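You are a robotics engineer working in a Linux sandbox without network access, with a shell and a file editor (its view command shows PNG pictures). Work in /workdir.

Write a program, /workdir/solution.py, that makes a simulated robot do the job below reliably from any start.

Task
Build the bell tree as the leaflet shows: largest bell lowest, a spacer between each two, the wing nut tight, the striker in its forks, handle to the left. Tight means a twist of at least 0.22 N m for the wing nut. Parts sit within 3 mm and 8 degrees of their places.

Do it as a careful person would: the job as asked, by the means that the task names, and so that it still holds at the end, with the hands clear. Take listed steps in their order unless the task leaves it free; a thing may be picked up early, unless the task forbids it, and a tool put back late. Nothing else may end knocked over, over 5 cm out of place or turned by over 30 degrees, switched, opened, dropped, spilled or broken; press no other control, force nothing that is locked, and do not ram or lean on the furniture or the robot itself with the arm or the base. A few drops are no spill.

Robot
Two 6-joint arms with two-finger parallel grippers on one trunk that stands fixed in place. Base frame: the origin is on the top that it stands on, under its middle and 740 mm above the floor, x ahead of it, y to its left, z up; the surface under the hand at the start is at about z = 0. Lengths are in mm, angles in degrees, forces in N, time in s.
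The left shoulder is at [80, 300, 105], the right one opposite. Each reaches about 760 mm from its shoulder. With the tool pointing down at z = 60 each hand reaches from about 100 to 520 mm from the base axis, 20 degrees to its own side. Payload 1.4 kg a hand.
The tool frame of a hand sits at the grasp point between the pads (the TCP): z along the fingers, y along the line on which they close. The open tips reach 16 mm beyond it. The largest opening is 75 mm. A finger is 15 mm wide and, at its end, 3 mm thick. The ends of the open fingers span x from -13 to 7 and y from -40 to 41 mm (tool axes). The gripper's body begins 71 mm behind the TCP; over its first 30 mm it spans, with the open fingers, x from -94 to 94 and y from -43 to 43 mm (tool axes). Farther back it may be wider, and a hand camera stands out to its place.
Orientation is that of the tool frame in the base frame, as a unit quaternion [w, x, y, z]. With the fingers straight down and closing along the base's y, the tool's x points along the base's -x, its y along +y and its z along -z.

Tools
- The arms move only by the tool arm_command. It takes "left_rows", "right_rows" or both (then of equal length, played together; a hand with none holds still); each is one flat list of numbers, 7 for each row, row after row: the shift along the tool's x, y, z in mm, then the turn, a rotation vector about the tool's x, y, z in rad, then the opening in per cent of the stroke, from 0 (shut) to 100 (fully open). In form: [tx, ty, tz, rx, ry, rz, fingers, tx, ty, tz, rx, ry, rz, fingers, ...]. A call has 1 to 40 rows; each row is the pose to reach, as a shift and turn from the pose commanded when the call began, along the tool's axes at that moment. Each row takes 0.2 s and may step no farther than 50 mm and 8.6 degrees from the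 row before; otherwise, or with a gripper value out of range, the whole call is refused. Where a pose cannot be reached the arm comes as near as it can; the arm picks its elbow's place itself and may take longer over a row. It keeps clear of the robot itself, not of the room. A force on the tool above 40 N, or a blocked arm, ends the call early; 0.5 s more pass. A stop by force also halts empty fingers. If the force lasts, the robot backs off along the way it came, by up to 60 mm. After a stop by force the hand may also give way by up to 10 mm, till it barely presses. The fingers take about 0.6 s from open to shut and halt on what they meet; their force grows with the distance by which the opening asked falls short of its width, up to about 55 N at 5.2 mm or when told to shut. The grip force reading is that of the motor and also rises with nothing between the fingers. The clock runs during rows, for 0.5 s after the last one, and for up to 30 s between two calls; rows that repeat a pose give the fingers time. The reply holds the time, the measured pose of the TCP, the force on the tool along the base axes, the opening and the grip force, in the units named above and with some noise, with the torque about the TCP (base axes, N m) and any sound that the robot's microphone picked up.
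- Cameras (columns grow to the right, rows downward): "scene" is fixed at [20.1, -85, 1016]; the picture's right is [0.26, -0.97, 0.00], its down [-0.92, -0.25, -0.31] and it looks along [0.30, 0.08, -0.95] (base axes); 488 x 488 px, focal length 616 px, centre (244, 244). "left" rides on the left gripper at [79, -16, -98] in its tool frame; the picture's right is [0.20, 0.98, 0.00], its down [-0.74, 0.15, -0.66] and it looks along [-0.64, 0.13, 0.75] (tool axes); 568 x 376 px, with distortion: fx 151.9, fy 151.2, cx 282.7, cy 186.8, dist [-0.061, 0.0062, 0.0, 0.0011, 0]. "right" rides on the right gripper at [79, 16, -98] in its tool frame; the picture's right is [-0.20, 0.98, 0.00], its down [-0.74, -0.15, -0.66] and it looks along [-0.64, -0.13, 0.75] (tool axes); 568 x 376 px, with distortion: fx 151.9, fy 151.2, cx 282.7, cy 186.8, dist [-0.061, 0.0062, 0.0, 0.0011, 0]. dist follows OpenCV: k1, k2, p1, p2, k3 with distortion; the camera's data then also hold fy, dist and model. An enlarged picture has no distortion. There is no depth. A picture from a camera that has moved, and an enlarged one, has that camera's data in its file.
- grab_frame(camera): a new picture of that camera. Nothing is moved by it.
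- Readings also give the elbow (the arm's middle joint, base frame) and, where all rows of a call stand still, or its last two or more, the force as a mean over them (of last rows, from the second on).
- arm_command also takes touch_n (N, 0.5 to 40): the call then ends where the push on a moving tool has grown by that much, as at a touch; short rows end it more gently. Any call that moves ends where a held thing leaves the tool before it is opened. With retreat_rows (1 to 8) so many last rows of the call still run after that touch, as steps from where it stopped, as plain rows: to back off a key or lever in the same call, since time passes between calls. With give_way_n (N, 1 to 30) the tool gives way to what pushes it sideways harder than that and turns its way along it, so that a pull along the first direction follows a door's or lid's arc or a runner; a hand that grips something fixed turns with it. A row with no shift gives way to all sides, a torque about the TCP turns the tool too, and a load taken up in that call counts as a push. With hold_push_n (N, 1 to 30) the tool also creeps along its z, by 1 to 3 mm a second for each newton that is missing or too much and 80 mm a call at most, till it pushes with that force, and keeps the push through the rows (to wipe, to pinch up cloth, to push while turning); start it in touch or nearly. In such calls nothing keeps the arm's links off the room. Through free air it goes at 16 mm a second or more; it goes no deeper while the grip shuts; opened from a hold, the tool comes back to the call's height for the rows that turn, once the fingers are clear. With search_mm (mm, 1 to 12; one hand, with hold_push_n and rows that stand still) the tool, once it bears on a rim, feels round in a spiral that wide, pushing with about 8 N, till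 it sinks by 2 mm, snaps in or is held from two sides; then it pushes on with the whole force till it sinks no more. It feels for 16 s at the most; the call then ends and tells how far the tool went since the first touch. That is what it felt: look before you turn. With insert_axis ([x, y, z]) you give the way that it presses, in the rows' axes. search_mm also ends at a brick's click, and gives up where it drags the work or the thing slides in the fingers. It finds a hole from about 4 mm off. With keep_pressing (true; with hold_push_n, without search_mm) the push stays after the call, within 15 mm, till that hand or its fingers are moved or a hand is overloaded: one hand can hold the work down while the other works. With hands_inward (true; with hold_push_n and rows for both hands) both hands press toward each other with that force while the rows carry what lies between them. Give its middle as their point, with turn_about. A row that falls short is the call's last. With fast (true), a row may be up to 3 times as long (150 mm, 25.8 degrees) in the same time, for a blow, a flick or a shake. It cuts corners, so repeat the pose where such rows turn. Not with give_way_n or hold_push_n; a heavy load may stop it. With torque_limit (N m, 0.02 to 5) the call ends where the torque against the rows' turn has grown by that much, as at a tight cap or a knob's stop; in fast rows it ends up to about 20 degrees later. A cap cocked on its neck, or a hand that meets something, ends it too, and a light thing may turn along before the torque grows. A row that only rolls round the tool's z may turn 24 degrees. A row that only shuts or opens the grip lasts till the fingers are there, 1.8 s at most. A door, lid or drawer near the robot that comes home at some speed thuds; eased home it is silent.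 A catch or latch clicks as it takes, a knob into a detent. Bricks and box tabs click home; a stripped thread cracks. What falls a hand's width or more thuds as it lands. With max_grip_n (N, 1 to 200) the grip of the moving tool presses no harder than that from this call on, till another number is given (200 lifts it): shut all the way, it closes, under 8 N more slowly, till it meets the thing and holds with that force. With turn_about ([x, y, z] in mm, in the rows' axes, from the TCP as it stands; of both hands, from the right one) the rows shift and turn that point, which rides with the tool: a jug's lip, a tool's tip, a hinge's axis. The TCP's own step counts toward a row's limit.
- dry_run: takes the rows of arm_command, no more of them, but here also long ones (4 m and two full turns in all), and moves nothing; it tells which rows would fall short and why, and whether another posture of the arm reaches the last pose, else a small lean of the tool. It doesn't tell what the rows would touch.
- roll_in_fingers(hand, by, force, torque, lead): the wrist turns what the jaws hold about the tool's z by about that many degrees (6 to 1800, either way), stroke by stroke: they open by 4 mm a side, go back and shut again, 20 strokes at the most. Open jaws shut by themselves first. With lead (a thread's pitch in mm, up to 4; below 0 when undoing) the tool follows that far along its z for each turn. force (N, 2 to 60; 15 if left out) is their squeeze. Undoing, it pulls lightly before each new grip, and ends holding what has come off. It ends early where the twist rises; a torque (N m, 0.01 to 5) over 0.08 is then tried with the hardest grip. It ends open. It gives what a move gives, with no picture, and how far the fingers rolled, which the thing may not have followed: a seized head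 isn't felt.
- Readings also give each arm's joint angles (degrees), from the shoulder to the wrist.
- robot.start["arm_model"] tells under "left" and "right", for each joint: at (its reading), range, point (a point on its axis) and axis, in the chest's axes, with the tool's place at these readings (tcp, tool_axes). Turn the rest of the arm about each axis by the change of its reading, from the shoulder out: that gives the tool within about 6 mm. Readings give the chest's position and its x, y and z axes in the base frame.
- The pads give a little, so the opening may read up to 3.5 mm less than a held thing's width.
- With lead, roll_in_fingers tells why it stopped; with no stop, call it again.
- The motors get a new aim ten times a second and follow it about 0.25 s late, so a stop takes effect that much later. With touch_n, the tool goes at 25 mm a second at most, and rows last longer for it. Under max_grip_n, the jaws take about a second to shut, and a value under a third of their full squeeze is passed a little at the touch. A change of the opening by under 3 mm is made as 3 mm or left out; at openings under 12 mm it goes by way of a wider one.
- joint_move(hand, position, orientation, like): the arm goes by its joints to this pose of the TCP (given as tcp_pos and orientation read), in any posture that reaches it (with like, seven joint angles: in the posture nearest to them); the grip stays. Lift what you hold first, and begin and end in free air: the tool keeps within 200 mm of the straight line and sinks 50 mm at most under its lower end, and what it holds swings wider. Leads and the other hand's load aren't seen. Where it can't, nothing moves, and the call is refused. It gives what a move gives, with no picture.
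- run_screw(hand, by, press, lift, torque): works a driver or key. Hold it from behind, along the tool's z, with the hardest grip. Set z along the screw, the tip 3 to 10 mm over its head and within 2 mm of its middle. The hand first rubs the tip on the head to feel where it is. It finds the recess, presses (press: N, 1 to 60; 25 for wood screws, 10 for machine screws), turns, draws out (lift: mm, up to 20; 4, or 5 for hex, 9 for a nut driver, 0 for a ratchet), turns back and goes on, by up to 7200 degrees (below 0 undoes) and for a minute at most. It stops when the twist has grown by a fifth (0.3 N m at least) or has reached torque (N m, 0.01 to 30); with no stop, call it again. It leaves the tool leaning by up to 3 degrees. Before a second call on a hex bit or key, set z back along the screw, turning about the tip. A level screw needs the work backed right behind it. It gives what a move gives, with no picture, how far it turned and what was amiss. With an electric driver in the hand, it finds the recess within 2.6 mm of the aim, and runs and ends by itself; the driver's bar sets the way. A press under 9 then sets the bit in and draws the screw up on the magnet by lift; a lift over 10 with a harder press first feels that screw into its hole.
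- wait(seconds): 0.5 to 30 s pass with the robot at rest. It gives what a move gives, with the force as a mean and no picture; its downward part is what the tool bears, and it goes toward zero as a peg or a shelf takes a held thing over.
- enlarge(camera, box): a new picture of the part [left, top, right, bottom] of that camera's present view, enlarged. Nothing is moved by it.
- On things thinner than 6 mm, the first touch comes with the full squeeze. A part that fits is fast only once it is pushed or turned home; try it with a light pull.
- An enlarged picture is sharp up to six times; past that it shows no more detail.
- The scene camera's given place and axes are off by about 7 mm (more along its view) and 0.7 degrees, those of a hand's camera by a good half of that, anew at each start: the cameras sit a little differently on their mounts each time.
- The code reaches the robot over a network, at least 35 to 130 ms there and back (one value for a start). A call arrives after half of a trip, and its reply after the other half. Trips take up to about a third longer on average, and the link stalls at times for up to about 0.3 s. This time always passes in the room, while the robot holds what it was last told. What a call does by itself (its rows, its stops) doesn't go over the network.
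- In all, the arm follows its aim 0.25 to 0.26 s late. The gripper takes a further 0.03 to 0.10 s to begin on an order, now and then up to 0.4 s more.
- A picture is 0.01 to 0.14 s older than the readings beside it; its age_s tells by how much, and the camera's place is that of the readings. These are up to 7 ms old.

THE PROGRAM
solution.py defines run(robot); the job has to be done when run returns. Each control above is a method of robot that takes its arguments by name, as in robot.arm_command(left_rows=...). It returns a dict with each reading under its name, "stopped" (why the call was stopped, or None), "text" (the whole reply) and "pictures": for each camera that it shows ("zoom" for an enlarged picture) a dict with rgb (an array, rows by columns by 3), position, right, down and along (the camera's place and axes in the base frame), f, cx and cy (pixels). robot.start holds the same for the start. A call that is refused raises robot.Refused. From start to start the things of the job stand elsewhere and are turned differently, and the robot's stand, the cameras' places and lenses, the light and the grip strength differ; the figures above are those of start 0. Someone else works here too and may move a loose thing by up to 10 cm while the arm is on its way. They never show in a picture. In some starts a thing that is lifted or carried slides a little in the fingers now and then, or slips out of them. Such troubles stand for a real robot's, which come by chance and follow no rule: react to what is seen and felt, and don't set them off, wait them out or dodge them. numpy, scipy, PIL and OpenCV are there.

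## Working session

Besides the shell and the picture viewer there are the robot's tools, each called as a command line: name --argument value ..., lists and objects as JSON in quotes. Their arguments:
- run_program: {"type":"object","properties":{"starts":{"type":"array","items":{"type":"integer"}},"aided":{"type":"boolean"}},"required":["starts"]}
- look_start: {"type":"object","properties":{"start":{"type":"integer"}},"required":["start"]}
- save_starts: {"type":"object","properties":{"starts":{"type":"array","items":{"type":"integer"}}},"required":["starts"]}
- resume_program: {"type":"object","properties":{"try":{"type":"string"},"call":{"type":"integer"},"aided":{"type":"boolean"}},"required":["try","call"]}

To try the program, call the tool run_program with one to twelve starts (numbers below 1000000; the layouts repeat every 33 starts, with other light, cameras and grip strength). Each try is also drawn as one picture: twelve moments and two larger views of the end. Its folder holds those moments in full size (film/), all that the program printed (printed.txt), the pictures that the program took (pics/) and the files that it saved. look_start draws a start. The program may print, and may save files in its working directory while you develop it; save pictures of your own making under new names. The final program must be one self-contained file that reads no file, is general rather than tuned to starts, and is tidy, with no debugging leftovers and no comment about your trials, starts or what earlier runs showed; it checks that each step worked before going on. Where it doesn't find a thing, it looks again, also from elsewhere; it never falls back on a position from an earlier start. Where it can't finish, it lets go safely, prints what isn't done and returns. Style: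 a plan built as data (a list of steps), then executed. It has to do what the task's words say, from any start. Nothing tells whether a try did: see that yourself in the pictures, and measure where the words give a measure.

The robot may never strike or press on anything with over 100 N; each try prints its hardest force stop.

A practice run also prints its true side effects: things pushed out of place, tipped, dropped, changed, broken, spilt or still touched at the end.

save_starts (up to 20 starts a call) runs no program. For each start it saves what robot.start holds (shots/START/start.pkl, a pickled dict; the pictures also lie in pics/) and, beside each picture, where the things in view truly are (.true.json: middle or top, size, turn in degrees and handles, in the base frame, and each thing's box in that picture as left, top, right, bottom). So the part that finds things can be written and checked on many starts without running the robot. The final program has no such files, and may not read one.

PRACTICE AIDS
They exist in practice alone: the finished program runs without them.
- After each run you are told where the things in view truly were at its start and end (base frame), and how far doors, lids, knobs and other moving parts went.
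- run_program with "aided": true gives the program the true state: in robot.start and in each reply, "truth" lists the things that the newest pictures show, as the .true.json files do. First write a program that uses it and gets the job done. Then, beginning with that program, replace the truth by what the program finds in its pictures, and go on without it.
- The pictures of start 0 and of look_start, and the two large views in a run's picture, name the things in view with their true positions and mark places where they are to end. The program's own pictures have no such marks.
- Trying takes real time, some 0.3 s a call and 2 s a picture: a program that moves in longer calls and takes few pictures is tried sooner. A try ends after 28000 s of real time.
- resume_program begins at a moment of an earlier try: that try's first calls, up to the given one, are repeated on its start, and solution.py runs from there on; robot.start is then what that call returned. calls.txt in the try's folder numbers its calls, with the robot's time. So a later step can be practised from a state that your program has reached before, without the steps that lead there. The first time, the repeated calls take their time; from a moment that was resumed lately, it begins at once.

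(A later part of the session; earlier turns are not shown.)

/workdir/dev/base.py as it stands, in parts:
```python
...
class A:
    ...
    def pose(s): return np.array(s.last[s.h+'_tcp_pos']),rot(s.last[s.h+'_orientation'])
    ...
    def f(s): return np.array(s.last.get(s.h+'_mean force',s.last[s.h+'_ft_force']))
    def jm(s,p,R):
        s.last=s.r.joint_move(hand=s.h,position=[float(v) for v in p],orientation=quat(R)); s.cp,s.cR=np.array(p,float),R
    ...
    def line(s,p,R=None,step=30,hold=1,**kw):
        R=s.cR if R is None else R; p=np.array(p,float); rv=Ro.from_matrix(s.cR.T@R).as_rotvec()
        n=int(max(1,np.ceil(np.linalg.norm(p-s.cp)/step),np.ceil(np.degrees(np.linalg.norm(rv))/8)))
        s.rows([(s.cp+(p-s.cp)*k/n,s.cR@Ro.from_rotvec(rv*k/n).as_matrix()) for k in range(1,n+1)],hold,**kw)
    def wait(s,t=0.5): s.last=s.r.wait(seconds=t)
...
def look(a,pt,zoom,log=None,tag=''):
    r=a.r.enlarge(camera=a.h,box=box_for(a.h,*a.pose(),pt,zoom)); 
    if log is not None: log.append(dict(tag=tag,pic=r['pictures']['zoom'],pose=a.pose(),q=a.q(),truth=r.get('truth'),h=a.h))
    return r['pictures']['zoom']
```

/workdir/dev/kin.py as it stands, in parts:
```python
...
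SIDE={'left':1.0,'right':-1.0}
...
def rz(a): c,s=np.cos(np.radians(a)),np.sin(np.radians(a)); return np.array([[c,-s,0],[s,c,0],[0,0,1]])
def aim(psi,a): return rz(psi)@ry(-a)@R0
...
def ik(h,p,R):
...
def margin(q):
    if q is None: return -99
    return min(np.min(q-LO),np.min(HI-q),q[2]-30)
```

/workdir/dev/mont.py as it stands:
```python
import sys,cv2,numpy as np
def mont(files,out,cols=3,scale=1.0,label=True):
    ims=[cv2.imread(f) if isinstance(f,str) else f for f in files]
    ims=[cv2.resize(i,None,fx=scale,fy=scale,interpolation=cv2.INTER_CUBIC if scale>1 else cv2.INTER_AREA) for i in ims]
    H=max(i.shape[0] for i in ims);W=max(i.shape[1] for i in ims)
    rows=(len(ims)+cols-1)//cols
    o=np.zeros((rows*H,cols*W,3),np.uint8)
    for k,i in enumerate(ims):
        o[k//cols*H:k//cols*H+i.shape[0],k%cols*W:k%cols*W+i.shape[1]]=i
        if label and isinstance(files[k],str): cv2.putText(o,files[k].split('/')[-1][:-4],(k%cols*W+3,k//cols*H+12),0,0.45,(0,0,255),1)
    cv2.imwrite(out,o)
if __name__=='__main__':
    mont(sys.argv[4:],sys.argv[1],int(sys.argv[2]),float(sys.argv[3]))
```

View /workdir/dev/m.png

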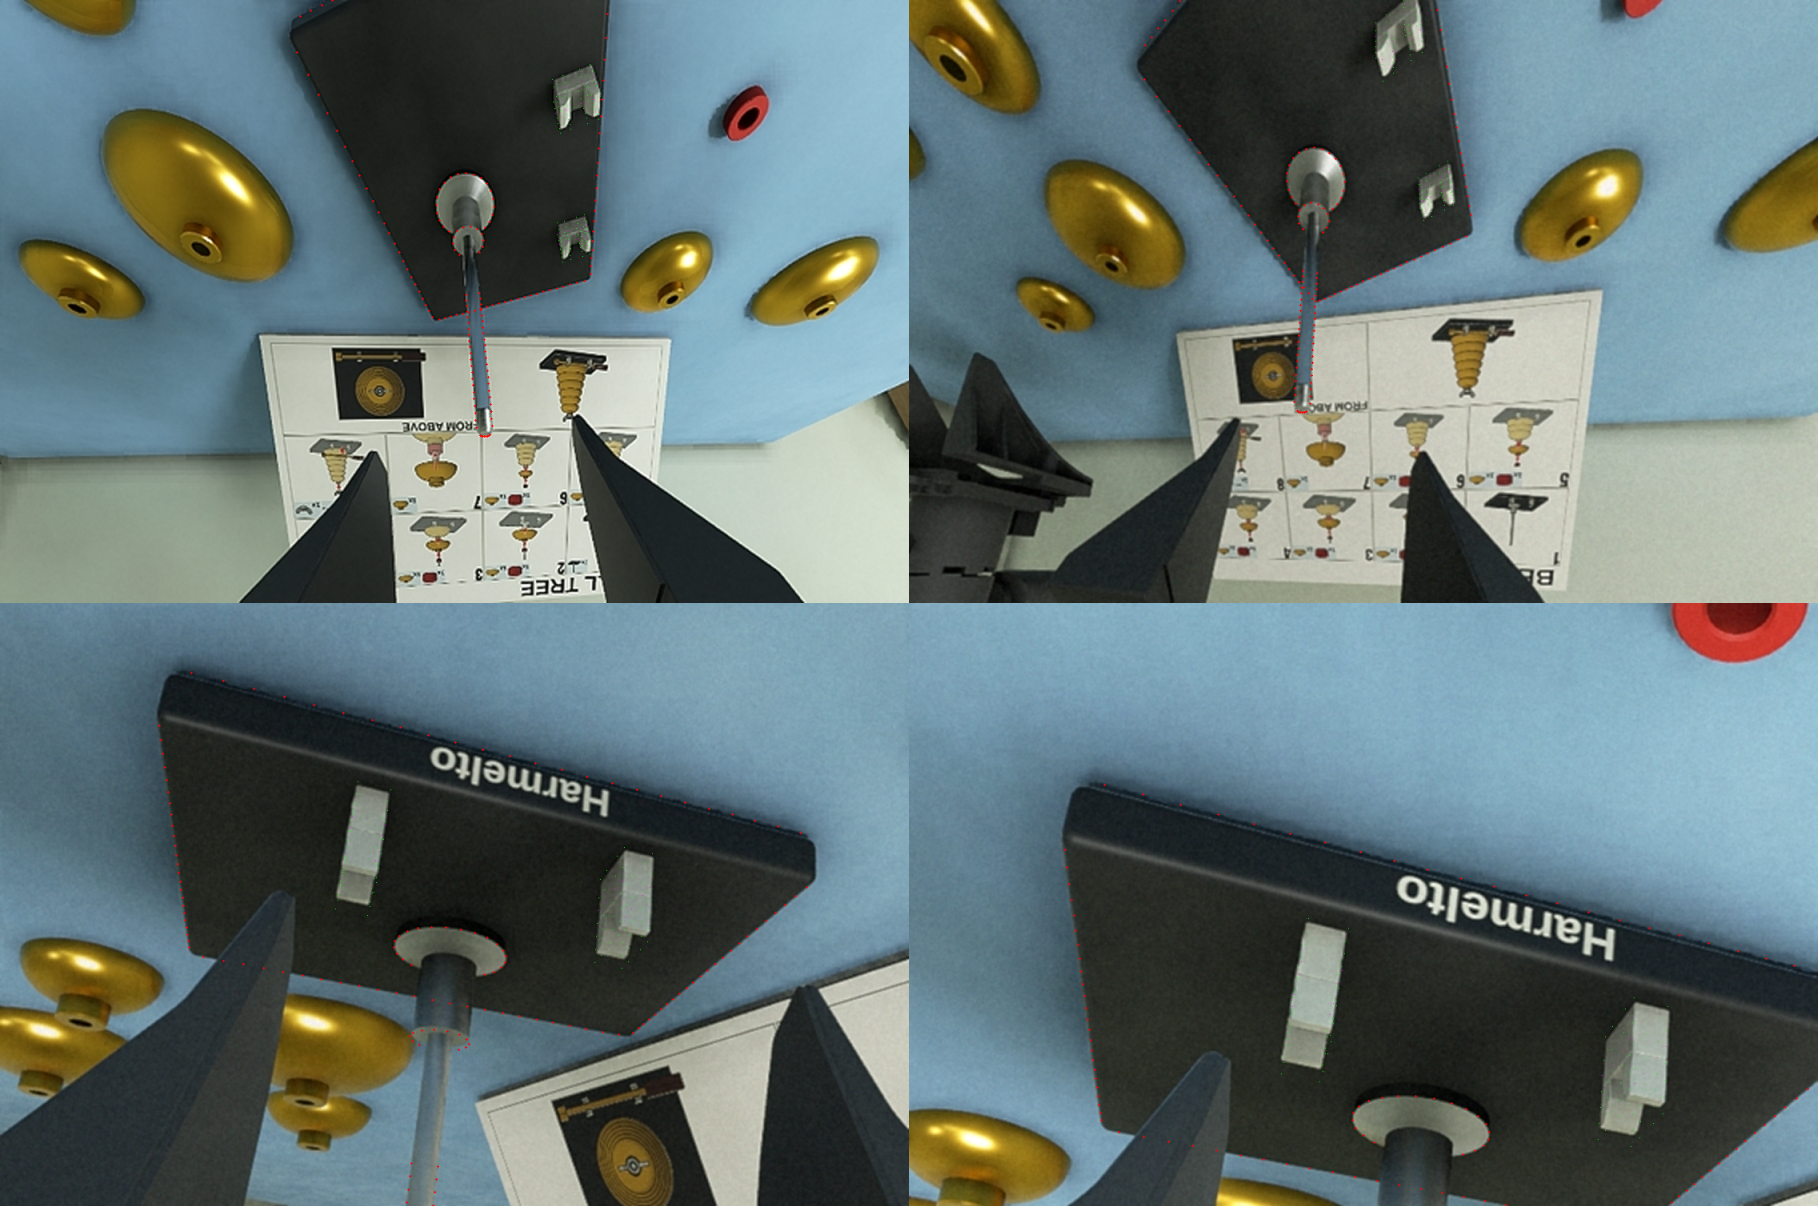

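```bash
cd /workdir
mkdir -p src; cat > solution.py <<'E'
import sys; sys.path.insert(0,'/workdir/dev')
from base import *
def run(robot):
    log=[]
    a=A(robot,'left'); b=A(robot,'right')
    def go(arm,p,psi,t): 
        q=ik(arm.h,np.array(p,float),aim(psi,t))
        if margin(q)<2: print('skip',p,psi,t); return False
        arm.jm(p,aim(psi,t)); arm.wait(1); return True
    def tips(arm):
        for g in (100,50,0):
            arm.g=g; arm.line(arm.cp,hold=3); p,R=arm.pose(); look(arm,p+R@[0,0,12],4.5,log,'tips%d'%g); log[-1]['open']=arm.last[arm.h+'_opening']
        arm.g=100; arm.line(arm.cp,hold=3)
    go(a,[250,400,150],20,0); tips(a)
    go(b,[250,-450,150],-20,0); tips(b)
    # parts
    for p,psi,t,tag,z in (([427,324,30],0,35,'bell88',3.5),([426,174,25],-10,35,'bell72',4),([288,333,5],0,35,'spacer',6),([186,219,9],-30,30,'nutside',6),([186,219,9],-90,20,'nutside',6)):
        p=np.array(p,float)
        if go(a,p+[0,0,60]-rz(psi)@[0,0,0],psi,t): look(a,p,z,log,tag)
    go(a,[300,300,200],0,35)
    for p,psi,t,tag,z in (([400,-170,30],10,35,'bell96',3.3),([307,-288,28],0,20,'bell80',3.5),([459,-291,25],0,35,'bell64',4),([299,-172,22],30,35,'bell56',4.5),([160,-180,7],70,10,'striker',2.3),([160,-180,7],0,0,'striker',2.3)):
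        p=np.array(p,float)
        if go(b,p+[0,0,60],psi,t): look(b,p,z,log,tag)
    go(b,[300,-300,200],0,35)
    # the left fingers from the side, seen by the right camera
    go(a,[230,40,230],-90,30); go(b,[200,-70,250],60,45)
    go(a,[250,120,200],-45,30); a.g=30; a.line(a.cp,hold=3)
    go(b,[190,0,215],50,45); p,R=a.pose(); look(b,p-R[:,2]*10,6,log,'finger'); log[-1]['other']=a.pose(); look(b,p-R[:,2]*60,2.5,log,'finger'); log[-1]['other']=a.pose()
    a.g=100; a.line(a.cp,hold=3)
    go(b,[300,-300,200],0,35); go(a,[300,300,200],0,35)
    rod=np.array([373,-6,0.]); rs=np.random.RandomState(1)
    for arm in (a,b):
        s=SIDE[arm.h]; n=0
        while n<16:
            psi=-45*s+rs.uniform(-60,60); t=rs.uniform(0,45); z=rs.uniform(130,280); d=rs.uniform(10,90)+(110 if z<225 else 0)
            p=rod+[0,0,z]-rz(psi)@[d,rs.uniform(-30,30),0]; R=aim(psi,t)
            if margin(ik(arm.h,p,R))<4 or p[1]*s<-30: continue
            if n: arm.line(arm.cp*[1,1,0]+[0,0,240],aim(np.degrees(np.arctan2(arm.cp[1]-300*s,arm.cp[0]-60)),40))
            arm.jm(p,R); arm.wait(1); n+=1
            look(arm,rod+[0,0,40],1.5,log,'stand'); log[-1]['f']=arm.f(); log[-1]['e']=arm.q()-ik(arm.h,p,R)
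            look(arm,rod+[0,0,160],5,log,'tip')
        go(arm,[300,300*s,230],0,35)
    pickle.dump(log,open('log.pkl','wb'))
E
python3 - <<'E'
s=open('/workdir/solution.py').read()
s=s.replace("    go(a,[230,40,230],-90,30); go(b,[200,-70,250],60,45)\n","")
open('/workdir/solution.py','w').write(s)
E
```

```text
(no output)
```

run_program --starts '[0]'

```text
start 0: the program crashed; ended at 27 s after 28 calls; force stops 0; side effects: none; picture: runs/008_start0/film.png
truly, at the start (base frame, mm): bell tree stand middle [368.0, 7.0, 89.0], turned -159.0 degrees; cup bell middle [400.0, -170.0, 18.0], turned -91.0 degrees; spacer middle [152.0, 54.0, 5.0], turned -121.0 degrees; cup bell middle [427.0, 324.0, 17.0], turned -125.0 degrees; spacer middle [251.0, 159.0, 5.0], turned -77.0 degrees; cup bell middle [307.0, -288.0, 16.0], turned -7.0 degrees; spacer middle [323.0, 151.0, 5.0], turned 88.0 degrees; cup bell middle [426.0, 174.0, 15.0], turned 132.0 degrees; spacer middle [288.0, 333.0, 5.0], turned -54.0 degrees; cup bell middle [459.0, -291.0, 14.0], turned -70.0 degrees; spacer middle [110.0, 234.0, 5.0], turned -125.0 degrees; cup bell middle [299.0, -172.0, 13.0], turned -81.0 degrees; striker middle [160.0, -180.0, 7.0], turned -106.0 degrees; wing nut middle [186.0, 219.0, 9.0], turned 178.0 degrees; leaflet middle [598.0, 23.0, 133.0], turned -89.0 degrees
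truly, at the end (base frame, mm): bell tree stand middle [368.0, 7.0, 89.0], turned -159.0 degrees; cup bell middle [400.0, -170.0, 18.0], turned -91.0 degrees; spacer middle [152.0, 54.0, 5.0], turned -121.0 degrees; cup bell middle [427.0, 324.0, 17.0], turned -125.0 degrees; spacer middle [251.0, 159.0, 5.0], turned -77.0 degrees; cup bell middle [307.0, -288.0, 16.0], turned -7.0 degrees; spacer middle [323.0, 151.0, 5.0], turned 88.0 degrees; cup bell middle [426.0, 174.0, 15.0], turned 132.0 degrees; spacer middle [288.0, 333.0, 5.0], turned -54.0 degrees; cup bell middle [459.0, -291.0, 14.0], turned -70.0 degrees; spacer middle [110.0, 234.0, 5.0], turned -125.0 degrees; cup bell middle [299.0, -172.0, 13.0], turned -81.0 degrees; striker middle [160.0, -180.0, 7.0], turned -106.0 degrees; wing nut middle [186.0, 219.0, 9.0], turned 178.0 degrees; leaflet middle [598.0, 23.0, 133.0], turned -89.0 degrees
Traceback (most recent call last):
  File "solution.py", line 19, in run
    if go(a,p+[0,0,60]-rz(psi)@[0,0,0],psi,t): look(a,p,z,log,tag)
       ~~^^^^^^^^^^^^^^^^^^^^^^^^^^^^^^^^^^^^
  File "solution.py", line 9, in go
    arm.jm(p,aim(psi,t)); arm.wait(1); return True
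    ~~~~~~^^^^^^^^^^^^^^
  File "/workdir/dev/base.py", line 14, in jm
    s.last=s.r.joint_move(hand=s.h,position=[float(v) for v in p],orientation=quat(R)); s.cp,s.cR=np.array(p,float),R
           ~~~~~~~~~~~~~~^^^^^^^^^^^^^^^^^^^^^^^^^^^^^^^^^^^^^^^^^^^^^^^^^^^^^^^^^^^^^
Refused: it found no way there; nothing moved
```

```bash
cd /workdir; python3 - <<'E'
s=open('/workdir/solution.py').read()
s=s.replace("        arm.jm(p,aim(psi,t)); arm.wait(1); return True\n","""        try: arm.jm(p,aim(psi,t))
        except robot.Refused as e:
            print('refused',p,psi,t,q,robot.dry_run(**{arm.h+'_rows':[float(v) for v in list(arm.cR.T@(p-arm.cp))+list(Ro.from_matrix(arm.cR.T@aim(psi,t)).as_rotvec())+[100]]})['text']); return False
        arm.wait(1); return True
""").replace("([186,219,9],-90,20,'nutside',6))","([186,219,9],-90,20,'nutside',6),([186,219,9],-30,0,'nutside',6),([186,219,9],20,10,'nutside',6))").replace("            arm.jm(p,R); arm.wait(1); n+=1\n","            if not go(arm,p,psi,t): continue\n            n+=1\n")
open('/workdir/solution.py','w').write(s)
E
```

```text
(no output)
```

run_program --starts '[0]'

```text
start 0: the program ran to its end; ended at 225 s after 233 calls; force stops 0; side effects: none; picture: runs/009_start0/film.png
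truly, at the start (base frame, mm): bell tree stand middle [368.0, 7.0, 89.0], turned -159.0 degrees; cup bell middle [400.0, -170.0, 18.0], turned -91.0 degrees; spacer middle [152.0, 54.0, 5.0], turned -121.0 degrees; cup bell middle [427.0, 324.0, 17.0], turned -125.0 degrees; spacer middle [251.0, 159.0, 5.0], turned -77.0 degrees; cup bell middle [307.0, -288.0, 16.0], turned -7.0 degrees; spacer middle [323.0, 151.0, 5.0], turned 88.0 degrees; cup bell middle [426.0, 174.0, 15.0], turned 132.0 degrees; spacer middle [288.0, 333.0, 5.0], turned -54.0 degrees; cup bell middle [459.0, -291.0, 14.0], turned -70.0 degrees; spacer middle [110.0, 234.0, 5.0], turned -125.0 degrees; cup bell middle [299.0, -172.0, 13.0], turned -81.0 degrees; striker middle [160.0, -180.0, 7.0], turned -106.0 degrees; wing nut middle [186.0, 219.0, 9.0], turned 178.0 degrees; leaflet middle [598.0, 23.0, 133.0], turned -89.0 degrees
truly, at the end (base frame, mm): bell tree stand middle [368.0, 7.0, 89.0], turned -159.0 degrees; cup bell middle [400.0, -170.0, 18.0], turned -91.0 degrees; spacer middle [152.0, 54.0, 5.0], turned -121.0 degrees; cup bell middle [427.0, 324.0, 17.0], turned -125.0 degrees; spacer middle [251.0, 159.0, 5.0], turned -77.0 degrees; cup bell middle [307.0, -288.0, 16.0], turned -7.0 degrees; spacer middle [323.0, 151.0, 5.0], turned 88.0 degrees; cup bell middle [426.0, 174.0, 15.0], turned 132.0 degrees; spacer middle [288.0, 333.0, 5.0], turned -54.0 degrees; cup bell middle [459.0, -291.0, 14.0], turned -70.0 degrees; spacer middle [110.0, 234.0, 5.0], turned -125.0 degrees; cup bell middle [299.0, -172.0, 13.0], turned -81.0 degrees; striker middle [160.0, -180.0, 7.0], turned -106.0 degrees; wing nut middle [186.0, 219.0, 9.0], turned 178.0 degrees; leaflet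 middle [598.0, 23.0, 133.0], turned -89.0 degrees
refused [186. 219.  69.] -30 30 [ 33.91 -50.28 148.25  52.09  91.95   3.39] left hand would fall short: row 1 (row 1: the arm would meet the robot's body; short by 135.0 mm and 27.0 degrees; no clear posture reaches the last pose from here; it does with the tool turned by [15.0, 26.0, 0.0] degrees about the base axes)
refused [ 160. -180.   67.] 70 10 [ 51.85 -25.22 136.37  59.34  86.9  -17.9 ] right hand would fall short: row 1 (row 1: the arm would meet the robot's body; short by 23.0 mm and 8.0 degrees; no clear posture reaches the last pose from here; it does with the tool turned by [-14.0, -6.0, -2.0] degrees about the base axes)
```

```bash
cd /workdir; cat > /tmp/v.py <<'E'
import pickle,sys; sys.path.insert(0,'/workdir/dev'); from mont import *
log=pickle.load(open('runs/009_start0/log.pkl','rb'))
print([(i,l['tag']) for i,l in enumerate(log[:22])])
mont([l['pic']['rgb'][:,:,::-1] for i,l in enumerate(log[:19]) if i not in(1,4,2)],'dev/m.png',4,0.85)
E
python3 /tmp/v.py
```

```text
[(0, 'tips100'), (1, 'tips50'), (2, 'tips0'), (3, 'tips100'), (4, 'tips50'), (5, 'tips0'), (6, 'bell88'), (7, 'bell72'), (8, 'spacer'), (9, 'nutside'), (10, 'nutside'), (11, 'nutside'), (12, 'bell96'), (13, 'bell80'), (14, 'bell64'), (15, 'bell56'), (16, 'striker'), (17, 'finger'), (18, 'finger'), (19, 'stand'), (20, 'tip'), (21, 'stand')]
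```

View /workdir/dev/m.png

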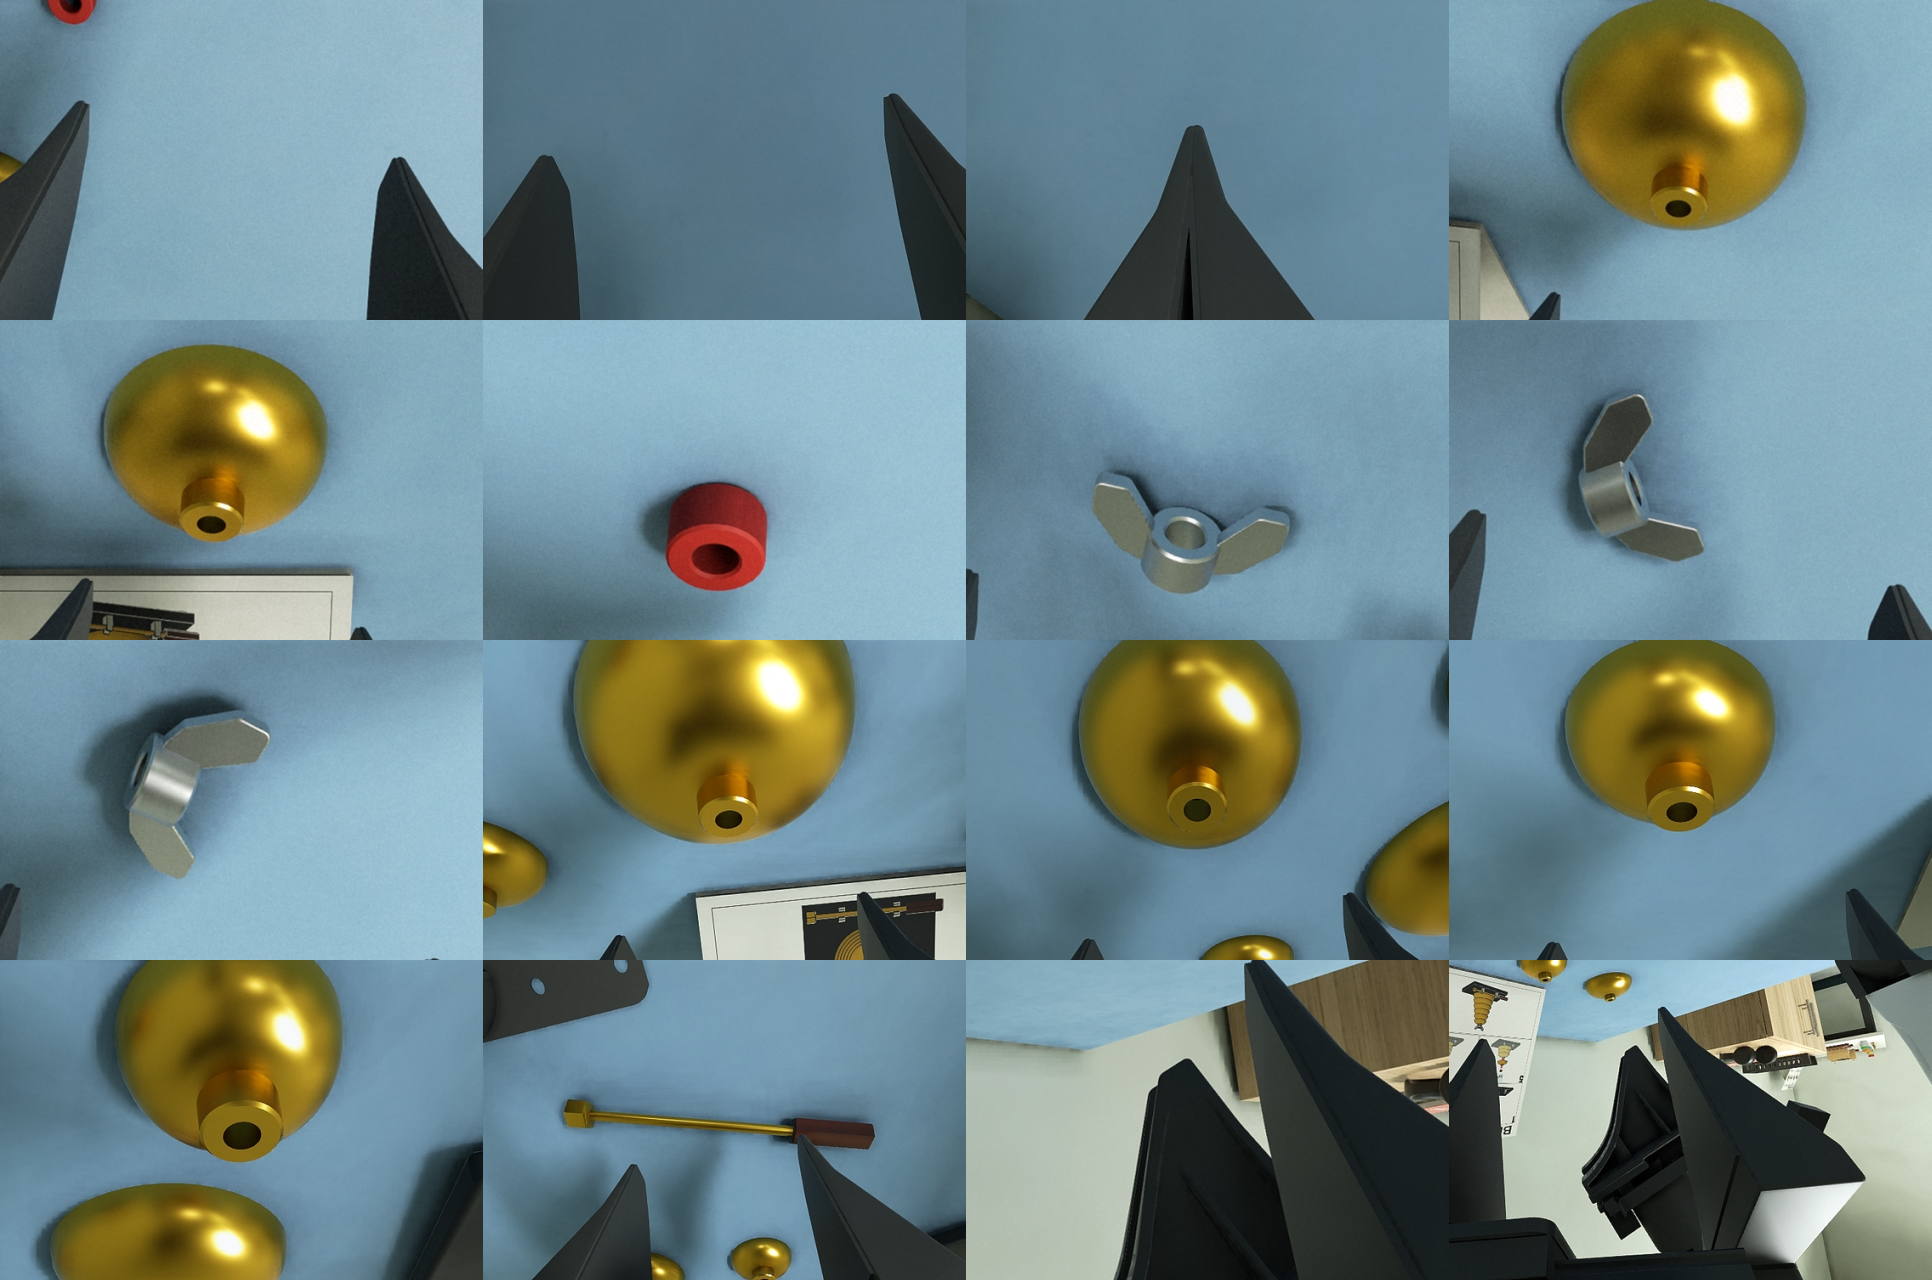

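```bash
cd /workdir; cat > src/a_geom.py <<'E'
import itertools

import cv2
import numpy as np
from scipy.optimize import least_squares
from scipy.spatial.transform import Rotation

# Lengths are in mm and angles in degrees.

# ---------------------------------------------------------------- geometry

X, Y, Z = np.eye(3)
DOWN = np.diag([-1.0, 1.0, -1.0])


def cos(angle):
    return np.cos(np.radians(angle))


def sin(angle):
    return np.sin(np.radians(angle))


def rot_x(a):
    return np.array([[1, 0, 0], [0, cos(a), -sin(a)], [0, sin(a), cos(a)]])


def rot_y(a):
    return np.array([[cos(a), 0, sin(a)], [0, 1, 0], [-sin(a), 0, cos(a)]])


def rot_z(a):
    return np.array([[cos(a), -sin(a), 0], [sin(a), cos(a), 0], [0, 0, 1]])


def turn(vector):
    """The rotation matrix of a rotation vector."""
    return cv2.Rodrigues(np.radians(np.asarray(vector, float)))[0]


def turn_of(matrix):
    """The rotation vector of a rotation matrix."""
    return np.degrees(Rotation.from_matrix(matrix).as_rotvec())


def size(vector):
    return float(np.linalg.norm(vector))


def unit(vector):
    return vector / (np.linalg.norm(vector, axis=-1, keepdims=True) + 1e-12)


def angle_between(a, b):
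    return float(np.degrees(np.arctan2(size(np.cross(a, b)), np.dot(a, b))))


def swing(a, b):
    """The least rotation that takes the direction a to the direction b."""
    return turn(unit(np.cross(a, b)) * angle_between(a, b))


def bearing(vector):
    return float(np.degrees(np.arctan2(vector[1], vector[0])))


def wrap(angle, period=360.0):
    return (angle + period / 2) % period - period / 2


def aim(heading, lean):
    """The tool's axes with the fingers leaning from straight down towards a heading."""
    return rot_z(heading) @ rot_y(-lean) @ DOWN


class Pose:
    """A rigid placement: pose @ pose chains two, pose(points) carries points."""

    def __init__(self, p=(0, 0, 0), R=None):
        self.p = np.array(p, float)
        self.R = np.eye(3) if R is None else np.array(R, float)

    def __call__(self, points):
        return np.asarray(points, float) @ self.R.T + self.p

    def __matmul__(self, other):
        return Pose(self(other.p), self.R @ other.R)

    def inverse(self):
        return Pose(-self.R.T @ self.p, self.R.T)

    def shifted(self, by):
        return Pose(self.p + by, self.R)

    def turned(self, R, about):
        return Pose(R @ (self.p - about) + about, R @ self.R)

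    def towards(self, other, share):
        return Pose(self.p + (other.p - self.p) * share, turn(turn_of(other.R @ self.R.T) * share) @ self.R)

    @property
    def yaw(self):
        return bearing(self.R[:, 0])

    @property
    def tilt(self):
        return angle_between(self.R[:, 2], Z)


E
cat > src/c_shapes.py <<'E'
# ---------------------------------------------------------------- the parts' shapes

class Piece:
    """A convex piece of a part, with the kind of edge that its outline makes in a picture.

    A solid piece hides the outlines of the other solid pieces, unless these are named in_front.
    """

    def __init__(self, points, edge, solid=True, in_front=False, weight=1.0):
        self.points = np.asarray(points, float)
        self.edge, self.solid, self.in_front, self.weight = edge, solid, in_front, weight


def lathe(profile, count=48, centre=(0, 0, 0)):
    """Points on the rings (radius, height) of a round body."""
    a = np.arange(count) * 360.0 / count
    return np.vstack([np.c_[r * cos(a), r * sin(a), np.full(count, z)] for r, z in profile]) + centre


def block(xs, ys, zs):
    return np.array(list(itertools.product(xs, ys, zs)), float)


def chamfered(radius, low, high, by):
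    return [(radius - by, low), (radius, low + by), (radius, high - by), (radius - by, high)]


E
cat > src/d_vision.py <<'E'
# ---------------------------------------------------------------- pictures

MIXES = {'gold': (0.5, 0.5, -1.0), 'red': (1.0, -1.0, 0.0), 'metal': (1.0, 0.0, -1.0)}


class View:
    """A picture without distortion and the pose of its camera."""

    def __init__(self, picture, pose=None):
        self.rgb = np.asarray(picture['rgb'], np.float32)
        self.pose = pose or camera_pose(picture)
        self.f = float(picture['f'])
        self.centre = np.array([picture['cx'], picture['cy']], float) - 0.5
        self.shape = self.rgb.shape[:2]
        self.hidden = np.zeros(self.shape, np.uint8)
        self.maps = {}

    def depth(self, points):
        return (np.asarray(points, float) - self.pose.p) @ self.pose.R[:, 2]

    def project(self, points):
        v = (np.asarray(points, float) - self.pose.p) @ self.pose.R
        return v[..., :2] / np.maximum(v[..., 2:], 5.0) * self.f + self.centre

    def rays(self, pixels):
        v = (np.asarray(pixels, float) - self.centre) / self.f
        return unit(np.concatenate([v, np.ones_like(v[..., :1])], -1) @ self.pose.R.T)

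    def on_level(self, pixels, height):
        rays = self.rays(pixels)
        return self.pose.p + rays * (height - self.pose.p[2]) / np.minimum(rays[..., 2:], -1e-3)

    def within(self, pixels, border=2):
        pixels = np.asarray(pixels)
        return ((pixels >= border) & (pixels <= np.array(self.shape[::-1]) - 1 - border)).all(-1)

    def outline(self, points):
        pixels = np.clip(self.project(points), -2e4, 2e4).astype(np.float32)
        return cv2.convexHull(pixels)[:, 0]

    def mask(self, points):
        mask = np.zeros(self.shape, np.uint8)
        if self.depth(points).max() > 5:
            cv2.fillConvexPoly(mask, np.round(self.outline(points) * 8).astype(np.int32), 1, shift=3)
        return mask

    def hide(self, points, margin=2):
        """Leave out of all fits what a convex body covers."""
        disc = cv2.getStructuringElement(cv2.MORPH_ELLIPSE, (2 * margin + 1,) * 2)
        self.hidden |= cv2.dilate(self.mask(points), disc)

    def shown(self, pixels):
        u = np.clip(np.round(pixels).astype(int), 0, np.array(self.shape[::-1]) - 1)
        return self.within(pixels) & (self.hidden[u[..., 1], u[..., 0]] == 0)

    def colour(self, name):
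        """How much each pixel has of a colour, whatever its brightness."""
        if name not in self.maps:
            r, g, b = cv2.GaussianBlur(self.rgb, (0, 0), 0.8).transpose(2, 0, 1)
            total = r + g + b + 30
            self.maps.update(gold=(np.minimum(r, g) - b) / total, red=(r - 2 * g + b) / total,
                             blue=(b - r) / total, light=(r + g + b) / 3)
        return self.maps[name]

    def edge_map(self, edge):
        """A picture that falls by about 1 across an outline of that kind, from inside to outside."""
        key = ('edge', edge)
        if key not in self.maps:
            if edge in MIXES:
                level = cv2.blur(self.rgb.mean(2), (61, 61)) + 30
                image = self.rgb @ np.float32(MIXES[edge]) / level * (3.0 if edge == 'metal' else 1.5)
            elif edge == 'any':
                image = np.sqrt(self.rgb + 10) * 0.35
            else:
                image = np.log(self.rgb.mean(2) + 25) * (1.4 if edge == 'bright' else -1.4)
            self.maps[key] = cv2.GaussianBlur(image, (0, 0), 0.7)
        return self.maps[key]


def camera_pose(picture):
    axes = np.column_stack([picture['right'], picture['down'], picture['along']])
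    return Pose(picture['position'], Rotation.from_matrix(axes).as_matrix())


def sample(image, pixels):
    pixels = np.asarray(pixels, np.float32)
    return cv2.remap(image, pixels[..., 0], pixels[..., 1], cv2.INTER_LINEAR, borderMode=cv2.BORDER_REPLICATE)


def inside_by(hull, pixels):
    """How far pixels lie inside a convex outline."""
    along = np.roll(hull, -1, 0) - hull
    keep = np.linalg.norm(along, axis=1) > 1e-3
    inward = unit(along[keep])[:, ::-1] * [-1, 1]
    return (pixels @ inward.T - (hull[keep] * inward).sum(1)).min(1, initial=1e6)


def trace(view, pieces, pose, spacing=5.0):
    """Points along the visible outline of each piece: (piece, points in the part's frame, pixels, normals)."""
    outlines = []
    for piece in pieces:
        world = pose(piece.points)
        if view.depth(world).min() > 10:
            pixels = view.project(world)
            order = cv2.convexHull(pixels.astype(np.float32), returnPoints=False)[:, 0]
            if len(order) > 2:
                outlines.append((piece, order, pixels[order], view.depth(world[order])))
    traced = []
    for piece, order, hull, depth in outlines:
        if not piece.edge:
            continue
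        along = np.roll(hull, -1, 0) - hull
        length = np.linalg.norm(along, axis=1) + 1e-9
        ends = np.cumsum(length)
        count = int(np.clip(ends[-1] / spacing, 12, 400))
        at = (np.arange(count) + 0.5) * ends[-1] / count
        i = np.searchsorted(ends, at)
        j = (i + 1) % len(order)
        share = 1 - (ends[i] - at) / length[i]
        pixels = hull[i] + along[i] * share[:, None]
        share = (share * depth[i] / (share * depth[i] + (1 - share) * depth[j]))[:, None]
        points = piece.points[order[i]] * (1 - share) + piece.points[order[j]] * share
        normals = unit(along[i])[:, ::-1] * [1, -1]
        keep = view.shown(pixels)
        for other, _, cover, _ in outlines:
            if other is not piece and other.solid and not piece.in_front:
                keep &= inside_by(cover, pixels) < -1.5
        if keep.any():
            traced.append((piece, points[keep], pixels[keep], normals[keep]))
    return traced


def edge_offsets(view, edge, pixels, normals, reach):
    """How far along each normal the edge lies, and how strong it is."""
    steps = np.arange(-reach - 1, reach + 1.01, 0.5)
    lines = pixels[:, None] + steps[None, :, None] * normals[:, None]
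    across = normals[:, None, ::-1] * [1, -1]
    image = view.edge_map(edge)
    profile = sum(sample(image, lines + across * k) for k in (-1.5, 0, 1.5)) / 3
    fall = profile[:, :-2] - profile[:, 2:]
    fall = np.linalg.norm(fall, axis=2) if edge == 'any' else fall
    steps = steps[1:-1]
    peak = (fall[:, 1:-1] >= fall[:, :-2]) & (fall[:, 1:-1] > fall[:, 2:])
    merit = peak * np.sqrt(np.maximum(fall[:, 1:-1], 0)) * np.exp(-0.7 * (steps[1:-1] / reach) ** 2)
    i, k = np.arange(len(pixels)), merit.argmax(1) + 1
    a, b, c = fall[i, k - 1], fall[i, k], fall[i, k + 1]
    offsets = steps[k] + np.clip(0.25 * (a - c) / np.minimum(a - 2 * b + c, -1e-6), -0.3, 0.3)
    return offsets, np.where(merit.max(1) > 0, b, 0.0)


class Fit:
    """A part's pose as fitted to pictures, with the share of its outline that was found."""

    def __init__(self, pose, support, count, spread, shares):
        self.pose, self.support, self.count, self.spread, self.shares = pose, support, count, spread, shares


def fit_outline(views, pieces, start, slack, prior=None, anchor=(0, 0, 0), reaches=(10, 6, 4, 2.5, 2, 2)):
    """Move a part until its outline lies on the edges in the pictures.

    slack: how far the anchor (x, y, z) and the turn (about x, y, z) may be from the prior pose.
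    """
    prior, pose, firm = prior or start, start, 1 / np.asarray(slack, float) ** 2
    normal, shares = np.diag(firm), {}
    for reach in reaches:
        pivot, rows, misses, weights, shares = pose(anchor), [], [], [], {}
        for view in views:
            for piece, points, pixels, normals in trace(view, pieces, pose):
                offsets, strength = edge_offsets(view, piece.edge, pixels, normals, reach)
                world = pose(points)
                local = (world - view.pose.p) @ view.pose.R
                slope = np.c_[normals, -(normals * local[:, :2]).sum(1) / local[:, 2]] * view.f / local[:, 2:]
                slope = slope @ view.pose.R.T
                rows.append(np.c_[slope, np.radians(np.cross(world - pivot, slope))])
                misses.append(offsets)
                weights.append(np.clip((strength - 0.02) / 0.06, 0, 1) * piece.weight)
                shares.setdefault(piece, []).extend((strength > 0.03) & (np.abs(offsets) < 1.2))
        if not rows:
            break
        rows, misses, weights = np.vstack(rows), np.concatenate(misses), np.concatenate(weights)
        away = np.r_[pivot - prior(anchor), turn_of(pose.R @ prior.R.T)]
        step = np.zeros(6)
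        for scale in (1.0, 0.5, 0.3, 0.25):
            w = weights / (1 + ((misses - rows @ step) / (scale * reach)) ** 2) ** 2 / (0.45 * reach) ** 2
            normal = rows.T @ (rows * w[:, None]) + np.diag(firm)
            step = np.linalg.solve(normal, rows.T @ (w * misses) - firm * away)
        pose = pose.turned(turn(step[3:]), pivot).shifted(step[:3])
    found = np.concatenate([[]] + list(shares.values()))
    return Fit(pose, found.mean() if len(found) else 0.0, int(found.sum()), np.linalg.inv(normal),
               {piece: float(np.mean(hits)) for piece, hits in shares.items()})


def slide_outline(view, pieces, pose, reach, blur=2.5):
    """Swing a part about the camera, by up to reach pixels, to where its outline meets the most edge."""
    step = max(1, int(blur))
    shifts = block(range(-reach, reach + 1, step), range(-reach, reach + 1, step), [0])[:, :2]
    merit, middle, slopes = np.zeros(len(shifts)), [], {}
    for piece, _, pixels, normals in trace(view, pieces, pose, spacing=8.0):
        if piece.edge not in slopes:
            image = cv2.GaussianBlur(view.edge_map(piece.edge), (0, 0), blur) * blur * 0.3
            slopes[piece.edge] = cv2.Sobel(image, -1, 1, 0), cv2.Sobel(image, -1, 0, 1)
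        at = shifts[:, None] + pixels
        du, dv = (np.atleast_3d(sample(image, at)) for image in slopes[piece.edge])
        rise, cross = (du * n[:, :1] + dv * n[:, 1:] for n in (normals, normals[:, ::-1] * [1, -1]))
        fall = np.linalg.norm(rise, axis=2) if piece.edge == 'any' else -rise[..., 0]
        merit += (np.clip(fall - np.linalg.norm(cross, axis=2), 0, 0.5) * view.shown(at)).sum(1) * piece.weight
        middle.append(pixels)
    if not middle:
        return pose
    middle = np.vstack(middle).mean(0)
    best = shifts[np.argmax(merit * (1 - 0.15 * (shifts ** 2).sum(1) / reach ** 2))]
    return pose.turned(swing(view.rays(middle), view.rays(middle + best)), view.pose.p)


E
cat > dev/lib.py <<'E'
import glob,sys,pickle,json
sys.path.insert(0,'/workdir/dev')
for _f in sorted(glob.glob('/workdir/src/*.py')): exec(compile(open(_f).read(),_f,'exec'))
from mont import mont
np.set_printoptions(precision=2,suppress=True,linewidth=170)
def draw(view,pieces,pose,s=2,im=None,col=(0,0,255),crop=False):
    if im is None:
        im=view.rgb[:,:,::-1].copy(); im[view.hidden>0]=im[view.hidden>0]*0.8+[50,0,50]
        im=cv2.resize(im.clip(0,255).astype(np.uint8),None,fx=s,fy=s,interpolation=cv2.INTER_CUBIC)
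    allp=[]
    for piece,P,u,n in trace(view,pieces,pose):
        off,st=edge_offsets(view,piece.edge,u,n,2); allp.append(u)
        for a,o,t in zip(u,off,st): cv2.circle(im,tuple(int(v) for v in (a+.5)*s),1,(0,255,0) if t>.03 and abs(o)<1.2 else col,-1)
    if crop and allp:
        u=np.vstack(allp)*s; a=np.maximum(u.min(0)-20,0).astype(int); b=(u.max(0)+20).astype(int); im=im[a[1]:b[1],a[0]:b[0]]
    return im
E
cat > dev/dims.py <<'E'
from lib import *
log=pickle.load(open('runs/009_start0/log.pkl','rb'))
def bell(D,k):
    R=D/2+k[0]; H=25+(D-56)/4; h=H-k[1]; t=np.linspace(0,85,18)
    return [Piece(lathe(np.c_[R*cos(t)**k[2],h*sin(t)**k[3]],72),'gold'),Piece(lathe(chamfered(k[4],h-1,H,k[6])),'gold'),
      Piece(lathe([(k[5],H)]),'dark',False,True)]
def spacer(k): return [Piece(lathe(chamfered(k[0],0,10,k[1])),'red'),Piece(lathe([(k[2],10)]),'dark',False,True)]
def cost(v,pieces,pose):
    out=[]
    for piece,P,u,n in trace(v,pieces,pose):
        off,st=edge_offsets(v,piece.edge,u,n,3); out.append(np.where(st>.03,np.log1p((off/.5)**2),3))
    return np.concatenate(out).mean()
B=[(6,88,[427,324]),(7,72,[426,174]),(12,96,[400,-170]),(13,80,[307,-288]),(14,64,[459,-291]),(15,56,[299,-172])]
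k=np.array([0,9,1,1,10,4.5,.7]); V=[View(log[i]['pic']) for i,_,_ in B]; P=[]
for v,(i,D,xy) in zip(V,B):
    p=slide_outline(v,bell(D,k),Pose(xy+[0]),90,6); P.append(fit_outline([v],bell(D,k),p,[20,20,20,4,4,4],reaches=(25,15,10,6,4,2.5,2)).pose)
from scipy.optimize import minimize
def tot(k):
    global Q
    Q=[fit_outline([v],bell(D,k),p,[20,20,20,4,4,4],reaches=(5,3,2)).pose for v,(i,D,_),p in zip(V,B,P)]
    return np.mean([cost(v,bell(D,k),p) for v,(i,D,_),p in zip(V,B,Q)])
for it in range(2):
    sc=np.array([0,1,.1,.1,.4,.3,.3])
    r=minimize(lambda x:tot(k+sc*np.r_[0,x]),np.zeros(6),method='Nelder-Mead',options=dict(maxfev=120,initial_simplex=np.vstack([np.zeros(6),np.eye(6)]))); k=k+sc*np.r_[0,r.x]; print(k,tot(k)); P=Q
ims=[]
for v,(i,D,xy),p in zip(V,B,P): print(D,p.p-(xy+[0]),turn_of(swing(Z,p.R[:,2]))); ims.append(draw(v,bell(D,k),p,crop=True))
v=View(log[8]['pic']); ks=np.array([9.5,.7,4.6]); p=slide_outline(v,spacer(ks),Pose([288,333,0]),120,6); p=fit_outline([v],spacer(ks),p,[20,20,20,4,4,4],reaches=(25,15,10,6,4,2.5,2)).pose
for c in (.3,.5,.7,1):
  for b in (4.3,4.5,4.7,5):
    f=fit_outline([v],spacer([9.5,c,b]),p,[20,20,20,4,4,4]); print(c,b,round(cost(v,spacer([9.5,c,b]),f.pose),2),f.pose.p,turn_of(swing(Z,f.pose.R[:,2])))
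ims.append(draw(v,spacer(ks),p,4,crop=True))
mont(ims,'dev/m.png',3)
E
time python3 dev/dims.py
```

```text
[ 0.    8.75  0.59  1.23 10.44  4.49  1.29] 0.38560530903232326
[ 0.    9.04  0.57  1.25 10.39  4.51  1.26] 0.38492955396603973
88 [10.22 -2.93  5.64] [-2.22 -3.08  0.  ]
72 [  6.44 -10.19   6.29] [-3.79 -2.79  0.  ]
96 [-7.35 -0.61  3.62] [ 0.32 -0.17  0.  ]
80 [-7.53 -3.69  4.03] [-0.39 -0.47  0.  ]
64 [-7.75 -2.86  2.83] [-0.42 -1.02  0.  ]
56 [-6.63 -3.27  4.01] [ 0.82 -1.68  0.  ]
0.3 4.3 0.85 [295.78 333.68   5.83] [-2.04 -2.83  0.  ]
0.3 4.5 0.96 [296.53 333.78   5.32] [-2.01 -5.02  0.  ]
0.3 4.7 0.93 [296.57 333.79   5.3 ] [-2.13 -4.11  0.  ]
0.3 5 0.73 [295.95 333.7    5.72] [-2.21 -3.12  0.  ]
0.5 4.3 0.72 [295.03 333.58   6.43] [-1.91 -3.91  0.  ]
0.5 4.5 0.69 [295.53 333.66   6.12] [-1.7 -5.   0. ]
0.5 4.7 0.67 [295.34 333.63   6.23] [-1.75 -4.52  0.  ]
0.5 5 0.54 [294.79 333.55   6.59] [-1.95 -3.49  0.  ]
0.7 4.3 0.61 [294.86 333.56   6.7 ] [-1.52 -6.1   0.  ]
0.7 4.5 0.56 [294.73 333.55   6.77] [-1.52 -5.8   0.  ]
0.7 4.7 0.59 [294.42 333.5    6.97] [-1.65 -5.19  0.  ]
0.7 5 0.66 [293.92 333.43   7.29] [-1.82 -4.11  0.  ]
1 4.3 0.7 [293.85 333.44   7.58] [-1.05 -7.8   0.  ]
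1 4.5 0.79 [293.48 333.38   7.81] [-1.27 -7.24  0.  ]
1 4.7 0.95 [292.78 333.3    8.25] [-1.33 -6.04  0.  ]
1 5 1.1 [291.83 333.15   8.86] [-1.66 -4.2   0.  ]
real	0m46.111s
user	0m41.994s
sys	0m4.014s
```

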